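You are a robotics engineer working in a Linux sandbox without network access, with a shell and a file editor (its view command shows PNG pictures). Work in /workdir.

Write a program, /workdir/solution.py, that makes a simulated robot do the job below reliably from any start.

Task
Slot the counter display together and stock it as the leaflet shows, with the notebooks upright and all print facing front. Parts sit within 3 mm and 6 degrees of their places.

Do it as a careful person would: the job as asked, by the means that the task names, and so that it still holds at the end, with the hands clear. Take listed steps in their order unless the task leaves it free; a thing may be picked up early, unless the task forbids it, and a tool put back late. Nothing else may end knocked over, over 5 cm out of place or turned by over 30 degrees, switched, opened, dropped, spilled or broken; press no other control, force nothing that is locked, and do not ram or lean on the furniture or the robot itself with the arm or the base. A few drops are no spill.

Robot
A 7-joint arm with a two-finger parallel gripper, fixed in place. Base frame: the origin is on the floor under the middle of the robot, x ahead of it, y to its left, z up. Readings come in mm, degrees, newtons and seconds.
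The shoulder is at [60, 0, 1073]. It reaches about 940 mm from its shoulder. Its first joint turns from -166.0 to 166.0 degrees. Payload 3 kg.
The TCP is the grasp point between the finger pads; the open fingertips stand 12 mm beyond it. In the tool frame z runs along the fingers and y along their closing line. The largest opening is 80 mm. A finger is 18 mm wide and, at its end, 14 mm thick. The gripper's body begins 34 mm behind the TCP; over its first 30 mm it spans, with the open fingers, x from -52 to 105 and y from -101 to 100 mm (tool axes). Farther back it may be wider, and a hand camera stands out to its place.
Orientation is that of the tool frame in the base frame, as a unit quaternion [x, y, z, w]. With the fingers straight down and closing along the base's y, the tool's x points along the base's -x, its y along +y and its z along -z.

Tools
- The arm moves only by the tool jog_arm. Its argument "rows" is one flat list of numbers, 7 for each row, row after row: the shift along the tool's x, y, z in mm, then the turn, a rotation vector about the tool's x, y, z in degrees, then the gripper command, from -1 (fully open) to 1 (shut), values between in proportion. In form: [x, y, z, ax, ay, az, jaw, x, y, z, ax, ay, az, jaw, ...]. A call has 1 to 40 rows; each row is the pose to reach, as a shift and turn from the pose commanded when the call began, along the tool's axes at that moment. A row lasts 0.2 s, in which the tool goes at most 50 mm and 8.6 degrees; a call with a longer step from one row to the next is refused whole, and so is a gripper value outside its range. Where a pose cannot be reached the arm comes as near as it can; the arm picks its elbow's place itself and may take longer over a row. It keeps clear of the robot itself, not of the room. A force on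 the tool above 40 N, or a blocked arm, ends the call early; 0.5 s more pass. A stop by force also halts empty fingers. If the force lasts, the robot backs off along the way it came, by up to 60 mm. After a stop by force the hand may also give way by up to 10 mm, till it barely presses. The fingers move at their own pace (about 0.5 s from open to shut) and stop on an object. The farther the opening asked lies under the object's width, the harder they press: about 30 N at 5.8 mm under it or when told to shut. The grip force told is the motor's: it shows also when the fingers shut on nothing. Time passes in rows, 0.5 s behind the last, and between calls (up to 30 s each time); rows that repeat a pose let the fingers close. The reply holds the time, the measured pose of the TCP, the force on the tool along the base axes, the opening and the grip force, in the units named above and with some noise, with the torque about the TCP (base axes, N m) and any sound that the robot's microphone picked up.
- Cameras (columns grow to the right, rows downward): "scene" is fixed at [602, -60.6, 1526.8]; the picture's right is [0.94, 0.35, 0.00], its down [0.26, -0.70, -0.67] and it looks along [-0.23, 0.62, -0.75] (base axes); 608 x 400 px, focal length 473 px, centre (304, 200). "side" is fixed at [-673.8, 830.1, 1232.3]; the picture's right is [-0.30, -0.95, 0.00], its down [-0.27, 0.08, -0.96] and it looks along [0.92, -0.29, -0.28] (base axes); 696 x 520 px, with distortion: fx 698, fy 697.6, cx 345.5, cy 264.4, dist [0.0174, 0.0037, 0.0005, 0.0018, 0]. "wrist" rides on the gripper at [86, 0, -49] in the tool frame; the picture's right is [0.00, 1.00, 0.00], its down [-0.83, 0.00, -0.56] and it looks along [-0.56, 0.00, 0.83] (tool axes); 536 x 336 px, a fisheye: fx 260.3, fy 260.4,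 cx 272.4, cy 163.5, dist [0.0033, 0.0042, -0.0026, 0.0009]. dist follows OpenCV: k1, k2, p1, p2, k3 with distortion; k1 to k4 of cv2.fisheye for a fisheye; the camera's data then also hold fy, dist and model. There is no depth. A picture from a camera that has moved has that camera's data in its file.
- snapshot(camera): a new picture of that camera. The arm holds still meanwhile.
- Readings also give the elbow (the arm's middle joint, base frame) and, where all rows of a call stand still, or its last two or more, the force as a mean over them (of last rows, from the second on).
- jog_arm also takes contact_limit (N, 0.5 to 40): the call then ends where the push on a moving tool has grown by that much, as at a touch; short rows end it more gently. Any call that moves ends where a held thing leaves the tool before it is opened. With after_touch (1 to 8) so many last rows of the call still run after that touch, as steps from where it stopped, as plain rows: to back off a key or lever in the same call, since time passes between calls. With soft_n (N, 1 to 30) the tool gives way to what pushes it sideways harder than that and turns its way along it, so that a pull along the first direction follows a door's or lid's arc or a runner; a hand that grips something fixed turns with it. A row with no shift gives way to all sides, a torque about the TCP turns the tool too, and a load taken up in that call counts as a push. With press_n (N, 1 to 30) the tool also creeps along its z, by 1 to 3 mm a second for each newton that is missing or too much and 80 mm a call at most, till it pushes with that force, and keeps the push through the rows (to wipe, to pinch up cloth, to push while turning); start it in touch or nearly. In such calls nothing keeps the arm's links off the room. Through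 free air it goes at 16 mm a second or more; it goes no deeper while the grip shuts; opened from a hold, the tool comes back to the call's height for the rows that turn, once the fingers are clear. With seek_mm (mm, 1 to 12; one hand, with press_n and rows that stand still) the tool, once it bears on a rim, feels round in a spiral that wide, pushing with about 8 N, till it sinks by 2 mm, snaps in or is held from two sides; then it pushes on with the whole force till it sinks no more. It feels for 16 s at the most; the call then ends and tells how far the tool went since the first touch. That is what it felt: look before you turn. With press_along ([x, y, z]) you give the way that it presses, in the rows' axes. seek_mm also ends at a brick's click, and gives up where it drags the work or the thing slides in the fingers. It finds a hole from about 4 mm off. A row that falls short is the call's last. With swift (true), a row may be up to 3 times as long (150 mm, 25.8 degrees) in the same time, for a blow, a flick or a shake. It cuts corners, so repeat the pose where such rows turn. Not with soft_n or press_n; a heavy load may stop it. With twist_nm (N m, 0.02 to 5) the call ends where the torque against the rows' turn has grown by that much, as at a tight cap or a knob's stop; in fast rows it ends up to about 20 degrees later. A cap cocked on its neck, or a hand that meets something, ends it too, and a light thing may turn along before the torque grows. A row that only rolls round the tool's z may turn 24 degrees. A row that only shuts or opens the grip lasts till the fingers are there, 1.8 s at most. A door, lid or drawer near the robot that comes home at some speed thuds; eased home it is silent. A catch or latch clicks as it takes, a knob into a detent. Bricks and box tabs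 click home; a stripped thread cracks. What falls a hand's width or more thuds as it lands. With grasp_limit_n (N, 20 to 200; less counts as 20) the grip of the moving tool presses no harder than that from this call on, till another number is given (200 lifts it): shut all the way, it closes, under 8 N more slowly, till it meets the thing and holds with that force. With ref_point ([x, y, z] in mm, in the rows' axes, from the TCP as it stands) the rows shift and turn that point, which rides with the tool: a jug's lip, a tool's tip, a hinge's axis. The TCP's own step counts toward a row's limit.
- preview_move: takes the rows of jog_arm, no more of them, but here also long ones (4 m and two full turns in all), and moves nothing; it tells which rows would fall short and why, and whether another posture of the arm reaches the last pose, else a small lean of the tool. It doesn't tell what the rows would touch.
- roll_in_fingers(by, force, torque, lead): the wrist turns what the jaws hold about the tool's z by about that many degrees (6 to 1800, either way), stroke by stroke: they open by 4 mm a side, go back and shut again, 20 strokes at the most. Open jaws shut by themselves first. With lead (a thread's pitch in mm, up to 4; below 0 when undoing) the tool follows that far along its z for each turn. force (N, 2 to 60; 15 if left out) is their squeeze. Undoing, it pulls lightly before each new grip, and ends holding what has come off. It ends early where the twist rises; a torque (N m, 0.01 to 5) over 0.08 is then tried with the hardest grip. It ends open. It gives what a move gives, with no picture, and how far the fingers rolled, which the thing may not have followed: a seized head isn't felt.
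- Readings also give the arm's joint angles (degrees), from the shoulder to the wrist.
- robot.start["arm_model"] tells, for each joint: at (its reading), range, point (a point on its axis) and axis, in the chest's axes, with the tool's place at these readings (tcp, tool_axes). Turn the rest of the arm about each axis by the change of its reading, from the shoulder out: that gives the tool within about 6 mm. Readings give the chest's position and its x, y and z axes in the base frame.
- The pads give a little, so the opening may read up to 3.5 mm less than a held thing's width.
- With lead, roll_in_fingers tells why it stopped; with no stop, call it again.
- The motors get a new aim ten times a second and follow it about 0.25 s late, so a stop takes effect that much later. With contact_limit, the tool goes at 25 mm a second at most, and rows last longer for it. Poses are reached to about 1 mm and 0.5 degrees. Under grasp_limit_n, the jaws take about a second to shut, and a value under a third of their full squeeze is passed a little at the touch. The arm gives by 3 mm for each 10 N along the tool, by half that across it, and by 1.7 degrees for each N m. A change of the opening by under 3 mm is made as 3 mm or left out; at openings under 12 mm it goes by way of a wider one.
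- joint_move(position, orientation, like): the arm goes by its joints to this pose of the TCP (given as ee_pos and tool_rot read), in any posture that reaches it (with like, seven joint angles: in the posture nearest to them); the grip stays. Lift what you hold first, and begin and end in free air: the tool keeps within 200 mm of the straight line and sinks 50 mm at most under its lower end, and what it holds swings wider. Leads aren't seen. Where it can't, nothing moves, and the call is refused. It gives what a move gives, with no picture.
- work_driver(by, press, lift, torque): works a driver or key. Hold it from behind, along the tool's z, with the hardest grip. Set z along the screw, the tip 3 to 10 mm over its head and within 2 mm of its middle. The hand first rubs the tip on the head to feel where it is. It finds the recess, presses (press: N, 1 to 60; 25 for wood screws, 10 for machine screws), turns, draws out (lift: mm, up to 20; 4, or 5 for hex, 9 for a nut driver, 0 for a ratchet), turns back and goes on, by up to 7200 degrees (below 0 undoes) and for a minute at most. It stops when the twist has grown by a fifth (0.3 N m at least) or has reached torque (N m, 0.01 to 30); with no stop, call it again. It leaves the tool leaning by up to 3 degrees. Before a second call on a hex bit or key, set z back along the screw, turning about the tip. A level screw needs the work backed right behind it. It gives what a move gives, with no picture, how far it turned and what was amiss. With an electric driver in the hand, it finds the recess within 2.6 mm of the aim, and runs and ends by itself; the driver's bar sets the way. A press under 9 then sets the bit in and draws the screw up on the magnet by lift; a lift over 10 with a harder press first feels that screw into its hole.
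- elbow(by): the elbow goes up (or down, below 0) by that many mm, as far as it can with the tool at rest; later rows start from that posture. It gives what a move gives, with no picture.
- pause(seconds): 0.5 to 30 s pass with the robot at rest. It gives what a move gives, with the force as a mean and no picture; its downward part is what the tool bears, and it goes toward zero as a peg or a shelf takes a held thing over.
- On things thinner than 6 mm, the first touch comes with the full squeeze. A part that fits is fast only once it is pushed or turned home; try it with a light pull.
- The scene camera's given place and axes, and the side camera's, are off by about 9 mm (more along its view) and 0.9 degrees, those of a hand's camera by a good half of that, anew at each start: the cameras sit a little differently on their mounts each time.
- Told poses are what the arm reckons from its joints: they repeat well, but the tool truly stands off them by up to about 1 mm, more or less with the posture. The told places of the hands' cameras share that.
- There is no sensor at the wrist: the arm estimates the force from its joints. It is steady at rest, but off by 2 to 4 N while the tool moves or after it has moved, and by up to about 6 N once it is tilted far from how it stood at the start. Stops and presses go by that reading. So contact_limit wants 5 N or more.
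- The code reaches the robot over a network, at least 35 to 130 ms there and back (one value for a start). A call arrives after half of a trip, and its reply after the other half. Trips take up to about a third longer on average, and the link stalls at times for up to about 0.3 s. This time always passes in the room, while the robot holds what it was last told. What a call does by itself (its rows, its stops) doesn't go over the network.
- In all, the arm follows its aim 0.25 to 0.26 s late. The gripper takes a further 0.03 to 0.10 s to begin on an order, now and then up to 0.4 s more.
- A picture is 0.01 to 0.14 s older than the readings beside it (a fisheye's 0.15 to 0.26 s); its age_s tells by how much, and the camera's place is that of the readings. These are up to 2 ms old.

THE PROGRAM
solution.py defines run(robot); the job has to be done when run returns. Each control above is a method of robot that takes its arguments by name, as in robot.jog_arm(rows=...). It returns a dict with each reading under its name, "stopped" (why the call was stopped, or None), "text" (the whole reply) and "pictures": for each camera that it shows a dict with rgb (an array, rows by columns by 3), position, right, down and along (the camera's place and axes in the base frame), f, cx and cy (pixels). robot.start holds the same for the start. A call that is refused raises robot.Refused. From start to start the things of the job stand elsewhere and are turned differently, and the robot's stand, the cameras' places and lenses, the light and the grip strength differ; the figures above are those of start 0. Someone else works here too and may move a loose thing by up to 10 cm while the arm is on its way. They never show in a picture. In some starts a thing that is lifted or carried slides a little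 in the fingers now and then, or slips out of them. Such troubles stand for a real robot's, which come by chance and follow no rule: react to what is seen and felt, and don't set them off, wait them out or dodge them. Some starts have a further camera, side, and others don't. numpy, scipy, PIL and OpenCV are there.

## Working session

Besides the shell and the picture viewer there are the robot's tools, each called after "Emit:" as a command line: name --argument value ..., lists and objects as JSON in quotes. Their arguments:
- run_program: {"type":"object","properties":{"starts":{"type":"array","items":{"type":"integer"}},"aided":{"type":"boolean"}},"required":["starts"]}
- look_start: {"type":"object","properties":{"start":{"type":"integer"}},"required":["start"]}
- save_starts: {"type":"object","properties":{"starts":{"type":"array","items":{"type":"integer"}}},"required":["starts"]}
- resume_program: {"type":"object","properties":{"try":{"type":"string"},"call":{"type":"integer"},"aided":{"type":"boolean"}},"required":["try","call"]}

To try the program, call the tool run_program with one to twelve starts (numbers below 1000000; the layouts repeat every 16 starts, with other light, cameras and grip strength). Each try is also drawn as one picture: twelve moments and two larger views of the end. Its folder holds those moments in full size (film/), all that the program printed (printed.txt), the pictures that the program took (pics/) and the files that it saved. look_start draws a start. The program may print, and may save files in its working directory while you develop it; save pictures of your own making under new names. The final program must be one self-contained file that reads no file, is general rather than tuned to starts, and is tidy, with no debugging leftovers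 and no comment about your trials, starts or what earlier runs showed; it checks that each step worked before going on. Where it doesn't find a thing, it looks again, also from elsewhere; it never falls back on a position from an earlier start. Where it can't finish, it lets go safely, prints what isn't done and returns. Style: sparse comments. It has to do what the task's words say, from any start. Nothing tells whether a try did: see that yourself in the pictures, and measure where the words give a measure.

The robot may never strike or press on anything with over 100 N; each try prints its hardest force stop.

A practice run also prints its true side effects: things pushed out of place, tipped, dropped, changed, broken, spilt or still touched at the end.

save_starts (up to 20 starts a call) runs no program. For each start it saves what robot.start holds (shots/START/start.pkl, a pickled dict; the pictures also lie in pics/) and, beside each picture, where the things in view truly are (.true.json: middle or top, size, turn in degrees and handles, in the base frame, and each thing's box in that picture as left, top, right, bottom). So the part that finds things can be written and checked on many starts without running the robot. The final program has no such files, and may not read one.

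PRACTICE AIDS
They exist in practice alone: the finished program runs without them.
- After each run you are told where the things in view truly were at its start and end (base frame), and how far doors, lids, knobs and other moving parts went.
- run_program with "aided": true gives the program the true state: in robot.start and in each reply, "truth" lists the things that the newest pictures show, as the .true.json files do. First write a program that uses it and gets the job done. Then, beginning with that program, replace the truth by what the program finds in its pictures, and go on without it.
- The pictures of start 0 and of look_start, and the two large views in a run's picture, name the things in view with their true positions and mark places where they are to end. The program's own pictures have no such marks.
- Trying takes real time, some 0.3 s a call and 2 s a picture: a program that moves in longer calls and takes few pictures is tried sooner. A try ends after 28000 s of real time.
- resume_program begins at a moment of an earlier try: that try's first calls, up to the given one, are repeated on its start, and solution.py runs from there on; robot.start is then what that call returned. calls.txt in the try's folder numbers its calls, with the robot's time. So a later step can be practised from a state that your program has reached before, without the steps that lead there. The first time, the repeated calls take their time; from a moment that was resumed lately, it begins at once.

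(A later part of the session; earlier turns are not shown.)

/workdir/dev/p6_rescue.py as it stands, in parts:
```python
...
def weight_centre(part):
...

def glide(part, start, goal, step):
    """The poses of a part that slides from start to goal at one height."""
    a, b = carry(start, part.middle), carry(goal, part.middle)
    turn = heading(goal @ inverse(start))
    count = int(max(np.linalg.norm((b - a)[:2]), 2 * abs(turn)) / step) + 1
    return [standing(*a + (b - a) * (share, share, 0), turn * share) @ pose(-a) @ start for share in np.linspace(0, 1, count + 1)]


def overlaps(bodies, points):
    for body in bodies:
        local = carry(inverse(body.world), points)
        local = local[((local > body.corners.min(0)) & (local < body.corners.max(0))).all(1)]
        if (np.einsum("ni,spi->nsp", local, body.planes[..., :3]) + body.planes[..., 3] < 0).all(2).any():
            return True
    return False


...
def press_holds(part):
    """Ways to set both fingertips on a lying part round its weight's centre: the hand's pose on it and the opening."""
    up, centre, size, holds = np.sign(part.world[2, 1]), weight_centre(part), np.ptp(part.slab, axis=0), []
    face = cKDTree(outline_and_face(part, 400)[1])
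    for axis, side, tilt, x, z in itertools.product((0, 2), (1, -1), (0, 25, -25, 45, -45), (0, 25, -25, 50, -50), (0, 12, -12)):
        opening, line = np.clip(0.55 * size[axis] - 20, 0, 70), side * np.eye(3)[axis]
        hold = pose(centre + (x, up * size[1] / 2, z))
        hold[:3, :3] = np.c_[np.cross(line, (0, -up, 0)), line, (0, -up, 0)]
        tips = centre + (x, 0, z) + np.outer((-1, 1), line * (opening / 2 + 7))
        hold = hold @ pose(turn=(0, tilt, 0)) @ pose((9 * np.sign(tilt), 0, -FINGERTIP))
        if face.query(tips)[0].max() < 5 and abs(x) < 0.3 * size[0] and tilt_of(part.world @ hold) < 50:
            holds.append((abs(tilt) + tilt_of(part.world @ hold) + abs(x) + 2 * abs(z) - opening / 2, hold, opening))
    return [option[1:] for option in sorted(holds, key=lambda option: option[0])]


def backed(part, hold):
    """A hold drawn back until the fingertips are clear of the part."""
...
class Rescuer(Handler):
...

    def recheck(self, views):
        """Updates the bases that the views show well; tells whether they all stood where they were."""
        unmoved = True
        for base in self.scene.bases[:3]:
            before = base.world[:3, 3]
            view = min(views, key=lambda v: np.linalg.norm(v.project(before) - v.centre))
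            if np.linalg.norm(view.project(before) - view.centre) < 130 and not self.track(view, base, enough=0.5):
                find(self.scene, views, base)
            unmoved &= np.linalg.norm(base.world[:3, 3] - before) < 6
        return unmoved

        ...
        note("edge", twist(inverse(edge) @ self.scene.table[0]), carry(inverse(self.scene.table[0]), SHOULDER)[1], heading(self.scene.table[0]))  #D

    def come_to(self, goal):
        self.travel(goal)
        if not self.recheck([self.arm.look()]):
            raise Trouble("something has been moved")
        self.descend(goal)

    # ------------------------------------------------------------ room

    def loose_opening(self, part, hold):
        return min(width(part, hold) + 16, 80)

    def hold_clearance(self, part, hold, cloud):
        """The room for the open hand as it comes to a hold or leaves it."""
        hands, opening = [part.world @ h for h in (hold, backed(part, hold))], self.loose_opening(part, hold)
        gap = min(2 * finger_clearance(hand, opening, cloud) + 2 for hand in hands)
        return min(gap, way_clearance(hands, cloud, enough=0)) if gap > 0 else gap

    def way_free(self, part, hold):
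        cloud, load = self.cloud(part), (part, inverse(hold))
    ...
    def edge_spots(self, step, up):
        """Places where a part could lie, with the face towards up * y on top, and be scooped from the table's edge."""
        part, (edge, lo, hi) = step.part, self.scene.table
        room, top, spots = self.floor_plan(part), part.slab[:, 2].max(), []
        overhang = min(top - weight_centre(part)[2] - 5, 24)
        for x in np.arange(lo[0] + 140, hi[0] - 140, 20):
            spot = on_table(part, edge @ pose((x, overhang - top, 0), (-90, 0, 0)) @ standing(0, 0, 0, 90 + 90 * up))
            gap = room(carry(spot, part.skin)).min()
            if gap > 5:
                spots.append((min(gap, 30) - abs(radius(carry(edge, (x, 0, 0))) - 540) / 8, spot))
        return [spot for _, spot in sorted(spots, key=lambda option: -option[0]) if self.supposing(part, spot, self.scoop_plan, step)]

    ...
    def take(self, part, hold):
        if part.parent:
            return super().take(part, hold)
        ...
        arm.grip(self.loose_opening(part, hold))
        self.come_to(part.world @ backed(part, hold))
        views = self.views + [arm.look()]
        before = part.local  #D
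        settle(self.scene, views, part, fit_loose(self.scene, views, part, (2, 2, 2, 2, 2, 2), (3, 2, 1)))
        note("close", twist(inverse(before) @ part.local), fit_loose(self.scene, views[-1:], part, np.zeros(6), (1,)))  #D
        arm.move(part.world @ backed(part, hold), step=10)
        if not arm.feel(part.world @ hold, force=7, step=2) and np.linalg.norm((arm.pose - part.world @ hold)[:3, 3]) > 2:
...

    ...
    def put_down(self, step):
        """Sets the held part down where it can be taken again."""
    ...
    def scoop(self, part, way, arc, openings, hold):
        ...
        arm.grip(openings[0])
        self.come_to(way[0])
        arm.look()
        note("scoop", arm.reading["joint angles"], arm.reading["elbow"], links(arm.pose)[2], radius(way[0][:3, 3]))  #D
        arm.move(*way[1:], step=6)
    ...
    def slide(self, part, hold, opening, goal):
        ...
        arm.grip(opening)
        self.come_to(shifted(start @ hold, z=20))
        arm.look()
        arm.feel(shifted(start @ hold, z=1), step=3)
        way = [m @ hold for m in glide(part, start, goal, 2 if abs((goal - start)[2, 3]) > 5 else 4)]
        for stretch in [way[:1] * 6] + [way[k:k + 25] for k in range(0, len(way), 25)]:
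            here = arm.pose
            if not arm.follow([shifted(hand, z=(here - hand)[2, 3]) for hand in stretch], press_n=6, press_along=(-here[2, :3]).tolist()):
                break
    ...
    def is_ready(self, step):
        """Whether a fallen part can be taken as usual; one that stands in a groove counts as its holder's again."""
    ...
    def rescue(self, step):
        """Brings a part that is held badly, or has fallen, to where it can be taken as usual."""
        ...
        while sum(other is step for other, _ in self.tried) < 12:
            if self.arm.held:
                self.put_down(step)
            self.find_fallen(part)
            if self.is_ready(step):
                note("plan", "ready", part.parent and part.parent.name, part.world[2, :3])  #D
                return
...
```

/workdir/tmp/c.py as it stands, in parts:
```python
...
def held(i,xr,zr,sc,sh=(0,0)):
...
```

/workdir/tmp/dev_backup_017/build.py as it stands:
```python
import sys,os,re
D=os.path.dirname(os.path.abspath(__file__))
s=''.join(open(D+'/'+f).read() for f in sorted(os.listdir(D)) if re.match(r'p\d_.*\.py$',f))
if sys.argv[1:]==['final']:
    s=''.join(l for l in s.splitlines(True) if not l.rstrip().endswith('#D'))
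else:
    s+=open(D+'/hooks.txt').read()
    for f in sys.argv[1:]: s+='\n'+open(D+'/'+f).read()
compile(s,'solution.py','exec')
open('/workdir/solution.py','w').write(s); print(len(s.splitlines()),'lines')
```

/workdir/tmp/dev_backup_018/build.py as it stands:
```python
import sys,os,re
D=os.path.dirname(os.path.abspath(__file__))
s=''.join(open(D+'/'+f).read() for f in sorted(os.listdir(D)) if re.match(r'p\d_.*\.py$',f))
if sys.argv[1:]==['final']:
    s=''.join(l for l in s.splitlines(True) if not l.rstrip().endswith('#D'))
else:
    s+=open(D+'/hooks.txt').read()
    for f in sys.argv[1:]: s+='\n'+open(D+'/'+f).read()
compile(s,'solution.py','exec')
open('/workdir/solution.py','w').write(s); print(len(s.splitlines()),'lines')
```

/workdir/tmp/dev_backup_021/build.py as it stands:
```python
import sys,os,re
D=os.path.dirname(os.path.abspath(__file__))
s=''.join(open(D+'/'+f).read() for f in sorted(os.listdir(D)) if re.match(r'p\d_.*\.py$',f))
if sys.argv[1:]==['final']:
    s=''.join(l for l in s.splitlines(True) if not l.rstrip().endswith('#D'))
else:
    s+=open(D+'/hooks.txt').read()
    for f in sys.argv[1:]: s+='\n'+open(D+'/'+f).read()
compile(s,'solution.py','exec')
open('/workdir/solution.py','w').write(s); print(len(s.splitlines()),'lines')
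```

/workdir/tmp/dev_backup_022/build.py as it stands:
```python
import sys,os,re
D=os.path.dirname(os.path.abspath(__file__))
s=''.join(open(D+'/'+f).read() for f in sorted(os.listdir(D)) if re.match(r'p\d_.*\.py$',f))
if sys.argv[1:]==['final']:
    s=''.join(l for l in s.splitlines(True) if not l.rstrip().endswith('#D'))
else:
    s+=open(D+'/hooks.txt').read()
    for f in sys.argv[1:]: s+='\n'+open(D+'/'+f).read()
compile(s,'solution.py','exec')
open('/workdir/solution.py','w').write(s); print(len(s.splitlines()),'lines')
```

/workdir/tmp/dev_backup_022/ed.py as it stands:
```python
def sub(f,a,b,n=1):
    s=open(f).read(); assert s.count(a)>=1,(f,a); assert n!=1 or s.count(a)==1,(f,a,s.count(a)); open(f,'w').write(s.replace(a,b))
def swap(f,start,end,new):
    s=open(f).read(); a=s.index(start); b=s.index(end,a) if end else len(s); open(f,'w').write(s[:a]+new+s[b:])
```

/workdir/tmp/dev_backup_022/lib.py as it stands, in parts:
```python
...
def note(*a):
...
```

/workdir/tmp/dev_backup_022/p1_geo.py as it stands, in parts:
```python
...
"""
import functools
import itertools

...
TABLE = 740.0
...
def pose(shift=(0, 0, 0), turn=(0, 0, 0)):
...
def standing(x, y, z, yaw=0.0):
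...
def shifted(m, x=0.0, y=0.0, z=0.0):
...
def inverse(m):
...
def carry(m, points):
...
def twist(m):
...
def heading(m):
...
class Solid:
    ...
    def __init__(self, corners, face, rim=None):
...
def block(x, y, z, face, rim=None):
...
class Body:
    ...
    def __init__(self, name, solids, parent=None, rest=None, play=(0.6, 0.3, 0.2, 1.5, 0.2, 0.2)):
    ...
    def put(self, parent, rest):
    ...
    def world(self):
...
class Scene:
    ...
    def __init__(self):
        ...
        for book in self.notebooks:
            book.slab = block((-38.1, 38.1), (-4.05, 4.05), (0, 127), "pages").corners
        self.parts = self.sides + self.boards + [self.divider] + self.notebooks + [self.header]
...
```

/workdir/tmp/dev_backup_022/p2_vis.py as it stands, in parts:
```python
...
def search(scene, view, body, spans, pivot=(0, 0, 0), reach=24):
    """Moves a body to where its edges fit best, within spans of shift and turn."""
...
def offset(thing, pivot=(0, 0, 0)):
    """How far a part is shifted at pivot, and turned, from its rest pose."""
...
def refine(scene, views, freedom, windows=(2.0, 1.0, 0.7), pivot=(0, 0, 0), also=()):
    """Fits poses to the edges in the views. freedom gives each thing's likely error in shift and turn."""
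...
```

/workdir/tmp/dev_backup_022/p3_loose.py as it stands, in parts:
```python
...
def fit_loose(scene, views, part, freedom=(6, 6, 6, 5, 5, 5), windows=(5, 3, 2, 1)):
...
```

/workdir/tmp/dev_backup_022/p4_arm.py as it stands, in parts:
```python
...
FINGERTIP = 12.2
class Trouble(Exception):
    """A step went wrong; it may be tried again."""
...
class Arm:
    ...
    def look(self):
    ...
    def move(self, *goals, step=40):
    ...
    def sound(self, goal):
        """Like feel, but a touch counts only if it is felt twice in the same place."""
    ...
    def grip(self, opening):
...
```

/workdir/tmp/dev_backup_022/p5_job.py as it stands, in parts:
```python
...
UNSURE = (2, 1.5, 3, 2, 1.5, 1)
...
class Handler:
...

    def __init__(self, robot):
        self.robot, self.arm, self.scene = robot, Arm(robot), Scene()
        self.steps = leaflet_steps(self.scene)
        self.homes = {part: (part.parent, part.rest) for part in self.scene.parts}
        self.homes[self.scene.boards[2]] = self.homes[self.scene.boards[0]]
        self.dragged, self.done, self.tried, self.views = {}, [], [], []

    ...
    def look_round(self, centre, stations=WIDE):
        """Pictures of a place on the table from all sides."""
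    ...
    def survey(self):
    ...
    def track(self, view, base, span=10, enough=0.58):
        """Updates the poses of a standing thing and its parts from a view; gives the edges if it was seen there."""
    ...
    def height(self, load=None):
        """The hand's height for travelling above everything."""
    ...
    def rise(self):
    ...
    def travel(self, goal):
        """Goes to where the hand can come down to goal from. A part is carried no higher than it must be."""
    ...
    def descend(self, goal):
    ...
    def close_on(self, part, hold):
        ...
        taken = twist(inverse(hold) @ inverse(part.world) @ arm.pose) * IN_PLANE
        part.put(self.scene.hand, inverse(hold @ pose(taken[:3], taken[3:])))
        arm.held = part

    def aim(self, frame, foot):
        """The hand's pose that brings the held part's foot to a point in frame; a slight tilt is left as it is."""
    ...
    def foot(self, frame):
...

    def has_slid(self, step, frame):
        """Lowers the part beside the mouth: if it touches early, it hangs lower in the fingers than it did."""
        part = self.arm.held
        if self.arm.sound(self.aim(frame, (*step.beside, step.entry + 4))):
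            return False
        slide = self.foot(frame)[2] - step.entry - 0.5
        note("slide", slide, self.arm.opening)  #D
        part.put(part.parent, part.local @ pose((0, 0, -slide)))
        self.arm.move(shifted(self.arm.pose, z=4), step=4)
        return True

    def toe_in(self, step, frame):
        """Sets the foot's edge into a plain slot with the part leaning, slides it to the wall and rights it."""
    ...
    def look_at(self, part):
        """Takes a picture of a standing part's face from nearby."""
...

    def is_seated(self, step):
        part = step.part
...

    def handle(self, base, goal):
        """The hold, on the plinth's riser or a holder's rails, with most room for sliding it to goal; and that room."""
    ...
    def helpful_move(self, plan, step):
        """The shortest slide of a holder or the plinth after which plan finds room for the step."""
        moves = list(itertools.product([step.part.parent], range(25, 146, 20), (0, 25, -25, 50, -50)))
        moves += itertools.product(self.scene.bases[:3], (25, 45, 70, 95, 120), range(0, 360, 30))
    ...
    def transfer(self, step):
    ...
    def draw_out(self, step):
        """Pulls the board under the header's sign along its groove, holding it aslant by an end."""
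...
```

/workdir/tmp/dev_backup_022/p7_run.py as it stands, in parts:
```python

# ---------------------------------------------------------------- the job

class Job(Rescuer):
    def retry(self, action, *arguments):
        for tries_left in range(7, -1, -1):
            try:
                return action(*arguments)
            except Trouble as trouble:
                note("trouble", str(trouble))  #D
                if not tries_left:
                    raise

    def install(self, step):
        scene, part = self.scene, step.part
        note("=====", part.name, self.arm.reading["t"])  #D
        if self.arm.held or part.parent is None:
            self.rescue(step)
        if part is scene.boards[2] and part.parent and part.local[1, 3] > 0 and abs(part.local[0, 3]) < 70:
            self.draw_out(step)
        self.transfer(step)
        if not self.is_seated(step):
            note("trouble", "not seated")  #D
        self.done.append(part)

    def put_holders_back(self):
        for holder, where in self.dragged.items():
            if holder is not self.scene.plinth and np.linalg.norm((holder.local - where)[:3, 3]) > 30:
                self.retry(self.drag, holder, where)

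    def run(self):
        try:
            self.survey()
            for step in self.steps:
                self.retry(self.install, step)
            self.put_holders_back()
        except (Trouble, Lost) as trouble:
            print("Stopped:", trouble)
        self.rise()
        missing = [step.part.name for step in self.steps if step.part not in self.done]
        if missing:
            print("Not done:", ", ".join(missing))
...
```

```bash
cd /workdir/dev; python - <<'EOF'
from ed import *
# --- geometry
sub('p1_geo.py','block((-38.1, 38.1), (-4.05, 4.05)','block((-40.3, 40.3), (-4.05, 4.05)')
# --- slide
swap('p6_rescue.py','def glide(','def overlaps(','''def glide(part, start, goal, step, rubbing=0):
    """The poses of a part that slides from start to goal at one height.

    Fingertips turn a part only while it moves along, so it goes to and fro to cover rubbing mm for each degree.
    """
    a, b = carry(start, part.middle), carry(goal, part.middle)
    turn, length = heading(goal @ inverse(start)), np.linalg.norm((b - a)[:2])
    strokes = np.ceil(max(rubbing * abs(turn) - length, 0) / 48)
    turned = np.linspace(0, 1, int(max(length + 48 * strokes, 2 * abs(turn)) / step) + 2)
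    ahead = 1 - np.abs(1 - np.abs(turned + 7.6 / max(length, 12) * np.arcsin(np.sin(2 * np.pi * strokes * turned))))
    return [standing(*a + (b - a) * (s, s, 0), turn * t) @ pose(-a) @ start for s, t in zip(ahead, turned)]


''')
sub('p6_rescue.py','''    for axis, side, tilt, x, z in itertools.product((0, 2), (1, -1), (0, 25, -25, 45, -45), (0, 25, -25, 50, -50), (0, 12, -12)):
        opening, line = np.clip(0.55 * size[axis] - 20, 0, 70), side * np.eye(3)[axis]
''','''    for axis, side, share, tilt, x, z in itertools.product((0, 2), (1, -1), (1, 0.6), (0, 25, -25, 45, -45), (0, 25, -25, 50, -50), (0, 12, -12)):
        opening, line = np.clip(share * size[axis] - 34, 0, 80), side * np.eye(3)[axis]
''')
sub('p6_rescue.py','''        way = [m @ hold for m in glide(part, start, goal, 2 if abs((goal - start)[2, 3]) > 5 else 4)]
''','''        rubbing = np.radians(0.35 * np.sum(np.ptp(part.slab, axis=0) ** 2) / (opening / 2 + 7))
        way = [m @ hold for m in glide(part, start, goal, 2 if abs((goal - start)[2, 3]) > 5 else 4, min(rubbing, 7))]
''')
sub('p6_rescue.py','press_n=6','press_n=8')
sub('p6_rescue.py','weight_centre(part)[2] - 5, 24)','weight_centre(part)[2] - 5, 26)')
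# --- the loose part is checked from close by
swap('p6_rescue.py','    def come_to(self, goal):','    # ------------------------------------------------------------ room','''    def come_to(self, goal):
        self.travel(goal)
        if not self.recheck([self.arm.look()]):
            raise Trouble("something has been moved")
        self.descend(goal)

    def come_close(self, part, goal):
        """Comes to goal and checks that the loose part is still there, unless that was doubted before and proved true."""
        self.come_to(goal)
        view = self.arm.look()
        support = fit_loose(self.scene, [view], part, np.zeros(6), (1.5,))
        note("close", support)  #D
        if support < 0.4 and np.abs(part.world - self.doubted).max() > 4:
            self.doubted = part.world
            raise Trouble(f"the {part.name} is not where it was")
        return view

''')
sub('p6_rescue.py','''        self.come_to(part.world @ backed(part, hold))
        views = self.views + [arm.look()]
        before = part.local  #D
''','''        views = self.views + [self.come_close(part, part.world @ backed(part, hold))]
''')
sub('p6_rescue.py','''        note("close", twist(inverse(before) @ part.local), fit_loose(self.scene, views[-1:], part, np.zeros(6), (1,)))  #D
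''','')
sub('p6_rescue.py','''        self.come_to(way[0])
        arm.look()
''','''        self.come_close(part, way[0])
''')
sub('p6_rescue.py','''        self.come_to(shifted(start @ hold, z=20))
        arm.look()
''','''        self.come_close(part, shifted(start @ hold, z=20))
''')
sub('p6_rescue.py','''    def recheck(self, views):''','''    def __init__(self, robot):
        super().__init__(robot)
        self.tried, self.views, self.doubted = [], [], np.eye(4)

    def recheck(self, views):''')
sub('p5_job.py','self.dragged, self.done, self.tried, self.views = {}, [], [], []','self.dragged, self.done, self.sure_hold = {}, [], True')
# --- sounding the foot
swap('p5_job.py','    def has_slid(','    def toe_in(','''    def has_slid(self, step, frame):
        """Lowers the part beside the mouth: if it touches early, it hangs lower in the fingers than it did."""
        arm, part, slide = self.arm, self.arm.held, 0
        if not arm.sound(self.aim(frame, (*step.beside, step.entry + (4 if self.sure_hold else -6)))):
            slide = self.foot(frame)[2] - step.entry - 0.5
            note("slide", slide, arm.opening)  #D
            part.put(part.parent, part.local @ pose((0, 0, -slide)))
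        if self.foot(frame)[2] < step.entry + 2:
            arm.move(self.aim(frame, (*step.beside, step.entry + 4)), step=4)
        return slide > 3.5

''')
sub('p5_job.py','''        part.put(self.scene.hand, inverse(hold @ pose(taken[:3], taken[3:])))
        arm.held = part
''','''        arm.held, self.sure_hold = part, part.parent is not None
        part.put(self.scene.hand, inverse(hold @ pose(taken[:3], taken[3:])))
''')
# --- seated
swap('p5_job.py','    def is_seated(','    def handle(','''    def is_home(self, step):
        """Whether a part is in its place in the display, either way round if it may be; it then belongs to the plinth."""
        local = inverse(step.base.world) @ step.part.world
        for seat in (step.seat @ turn for turn in step.turns):
            off = twist(inverse(seat) @ local)
            if np.abs(off[:2]).max() < 4 and -6 < off[2] < 4 and np.linalg.norm(off[3:]) < 6:
                step.part.put(step.base, seat)
                step.part.local = local
                return True
        return False

    def is_seated(self, step, view):
        part = step.part
        part.local = part.rest
        if not self.track(view, step.base, 8, 0.48):
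            return False
        search(self.scene, view, part, (2, 0, 6, 4, 0, 0))
        edges, = refine(self.scene, [view], {part: UNSURE}, (2, 1, 0.7))
        note("seated", offset(part), edges.support())  #D
        return edges.support() > 0.45 and self.is_home(step)

    def confirm(self, step):
        """Checks that a part that was let go sits in its place, looking from all sides if in doubt."""
        part = step.part
        if self.is_seated(step, self.look_at(part)):
            return
        note("trouble", "seated?")  #D
        if not any(self.is_seated(step, view) for view in self.look_round(part.world[:3, 3])):
            part.put(None, part.world)
            raise Trouble(f"the {part.name} is not in its place")

''')
sub('p5_job.py','itertools.product([step.part.parent], range(25, 146, 20), (0, 25, -25, 50, -50)))','itertools.product(filter(None, [step.part.parent]), range(25, 146, 20), (0, 25, -25, 50, -50)))')
sub('p6_rescue.py','            if self.is_ready(step):','            if self.is_home(step) or self.is_ready(step):')
sub('p6_rescue.py','''            if self.arm.held:
                self.put_down(step)
''','''            if self.arm.held:
                self.put_down(step)
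                if part.parent is step.base:
                    return
''')
open('p7_run.py','w').write('''

# ---------------------------------------------------------------- the job

class Job(Rescuer):
    def retry(self, action, *arguments):
        for tries_left in range(9, -1, -1):
            try:
                return action(*arguments)
            except Trouble as trouble:
                note("trouble", str(trouble))  #D
                if not tries_left:
                    raise

    def install(self, step):
        scene, part = self.scene, step.part
        note("=====", part.name, self.arm.reading["t"])  #D
        if self.arm.held or part.parent is None:
            self.rescue(step)
        if part is scene.boards[2] and part.parent is scene.board_holder and part.local[1, 3] > 0 and abs(part.local[0, 3]) < 70:
            self.draw_out(step)
        if part.parent is not step.base:
            self.transfer(step)
        self.confirm(step)
        self.done.append(part)

    def put_holders_back(self):
        for holder, where in self.dragged.items():
            if holder is not self.scene.plinth and np.linalg.norm((holder.local - where)[:3, 3]) > 30:
                self.retry(self.drag, holder, where)

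    def let_go(self):
        """Sets down what is still held, wherever that can be done, and takes the hand away."""
        arm = self.arm
        with contextlib.suppress(Trouble):
            if arm.held:
                self.put_down(next(step for step in self.steps if step.part is arm.held))
        with contextlib.suppress(Trouble):
            if arm.held:
                arm.sound(shifted(arm.pose, z=TABLE + FINGERTIP - arm.pose[2, 3]))
                arm.held.put(None, None)
                arm.held = None
                arm.grip(min(arm.opening + 16, 80))
        with contextlib.suppress(Trouble):
            self.rise()

    def run(self):
        try:
            self.survey()
            for step in self.steps:
                self.retry(self.install, step)
            self.put_holders_back()
        except (Trouble, Lost) as trouble:
            print("Stopped:", trouble)
        self.let_go()
        missing = [step.part.name for step in self.steps if step.part not in self.done]
        if missing:
            print("Not done:", ", ".join(missing))


def run(robot):
    Job(robot).run()
''')
sub('p1_geo.py','import functools\n','import contextlib\nimport functools\n')
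EOF
grep -n "def offset" -A6 p2_vis.py; grep -n "def refine" -A42 p2_vis.py; grep -n "def search" -A28 p*.py | cut -d- -f3- ; cat summ.py
```

```text
172:def offset(thing, pivot=(0, 0, 0)):
173-    """How far a part is shifted at pivot, and turned, from its rest pose."""
174-    return twist(pose(-np.asarray(pivot)) @ inverse(thing.rest) @ thing.local @ pose(pivot))
175-
176-
177-def refine(scene, views, freedom, windows=(2.0, 1.0, 0.7), pivot=(0, 0, 0), also=()):
178-    """Fits poses to the edges in the views. freedom gives each thing's likely error in shift and turn."""
177:def refine(scene, views, freedom, windows=(2.0, 1.0, 0.7), pivot=(0, 0, 0), also=()):
178-    """Fits poses to the edges in the views. freedom gives each thing's likely error in shift and turn."""
179-    things = list(freedom)
180-    bodies = [b for b in scene.known() if any(b.within(t) for t in things)] + list(also)
181-    sigma = np.maximum(np.concatenate([freedom[t] for t in things]), 1e-3)
182-    total = np.concatenate([np.zeros(6) if t.rest is None else offset(t, pivot) for t in things])
183-    for window in windows:
184-        sets = [Edges(scene, view, bodies, 2 * window + 1) for view in views]
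185-        jacobian = np.vstack([np.hstack([e.jacobian(t, pivot) for t in things]) for e in sets])
186-        matches = [e.match(window) for e in sets]
187-        gap = np.concatenate([found for found, _ in matches])
188-        weight = np.concatenate([sure * e.weight for (_, sure), e in zip(matches, sets)])
189-        step = np.zeros(len(sigma))
190-        for _ in range(6):
191-            w = weight / (1 + ((gap - jacobian @ step) / (0.5 * window)) ** 2) / 0.6 ** 2
192-            normal = jacobian.T @ (jacobian * w[:, None]) + np.diag(sigma ** -2)
193-            step = np.linalg.solve(normal, jacobian.T @ (w * gap) - total / sigma ** 2)
194-        total += step
195-        for thing, part in zip(things, step.reshape(-1, 6)):
196-            nudge(thing, part, pivot)
197-    return sets
p2_vis.py:154:def search(scene, view, body, spans, pivot=(0, 0, 0), reach=24):
    """Moves a body to where its edges fit best, within spans of shift and turn."""
    edges = Edges(scene, view, scene.group(body), reach)
    if len(edges.uv) < 8:
        return
    pick = np.linspace(0, len(edges.uv) - 1, min(len(edges.uv), 500)).astype(int)
    jacobian = edges.jacobian(body, pivot)[pick]
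    pixels = np.sqrt((jacobian ** 2).mean(0)) * spans
    axes = [np.linspace(-s, s, 2 * int(np.clip(np.ceil(n / 0.9), 1, 14)) + 1) if s else [0] for s, n in zip(spans, pixels)]
    steps = np.array(list(itertools.product(*axes)), np.float32)
    strength = gaussian_filter1d(edges.strength[pick], 0.5 / edges.STEP, axis=1) * edges.weight[pick, None]
    strength[:, [0, -1]] = 0
    index = np.rint((steps @ jacobian.T.astype(np.float32) - edges.offsets[0]) / edges.STEP).astype(np.int32)
    score = strength[np.arange(len(pick)), index.clip(0, len(edges.offsets) - 1)].sum(1)
    score *= 1 - 0.04 * np.linalg.norm(steps / np.maximum(spans, 1e-6), axis=1)
    nudge(body, steps[score.argmax()], pivot)


def offset(thing, pivot=(0, 0, 0)):
    """How far a part is shifted at pivot, and turned, from its rest pose."""
    return twist(pose(-np.asarray(pivot)) @ inverse(thing.rest) @ thing.local @ pose(pivot))


def refine(scene, views, freedom, windows=(2.0, 1.0, 0.7), pivot=(0, 0, 0), also=()):
    """Fits poses to the edges in the views. freedom gives each thing's likely error in shift and turn."""
    things = list(freedom)
    bodies = [b for b in scene.known() if any(b.within(t) for t in things)] + list(also)
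    sigma = np.maximum(np.concatenate([freedom[t] for t in things]), 1e-3)
    total = np.concatenate([np.zeros(6) if t.rest is None else offset(t, pivot) for t in things])
# summ.py RUNPREFIX : per part, the probes that it took
import sys,re,glob
for d in sorted(glob.glob('/workdir/runs/%s*'%sys.argv[1])):
    o=d.split('_start')[1].ljust(5)
    for l in open(d+'/notes.txt'):
        b=[[float(x) for x in s.split()] for s in re.findall(r'\[([-0-9. ]*)\]',l)]
        w=l.split()[0]
        if w=='=====': o+=' |'+l.split()[1][:3]
        if w=='toe': o+=' t%.0f'%b[1][2]
        if w=='stepped': o+=' s%.0f'%b[0][2]
        if w=='insert': o+=' %.0f'%b[1][2]
        if w=='slide': o+=' SLID'+l.split()[1]
        if w=='trouble': o+=' !'+l[8:50].strip()+'!'
        if w=='drag' and 'holder' in l or w=='drag' and 'plinth' in l: o+=' D'
        if w=='end': o+='  T'+l.split()[5]
    print(o)
```

```bash
cd /workdir/dev; python build.py; python t33.py 13,14,27,7 2>&1 | tail
```

```text
2304 lines
13 low cross board [0. 1. 0.] regrasp(w48 tilt 0 r636)->flat tilt 0 17s; scoop(w4 tilt 24 r560)->upright tilt 0 8s; READY 
14 medium cross board [-0.  1.  0.] regrasp(w74 tilt 0 r687)->flat tilt 0 15s; scoop(w4 tilt 24 r556)->upright tilt 0 6s; READY 
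27 red notebook [-0. -1.  0.] slide(163 mm, tilt 0) 5s; scoop(w8 tilt 24 r373)->groove tilt 0 0s; READY book holder
7 low cross board [-0.  1.  0.] slide(200 mm, tilt 0) 10s; scoop(w4 tilt 24 r503)->upright tilt 0 7s; READY 
```

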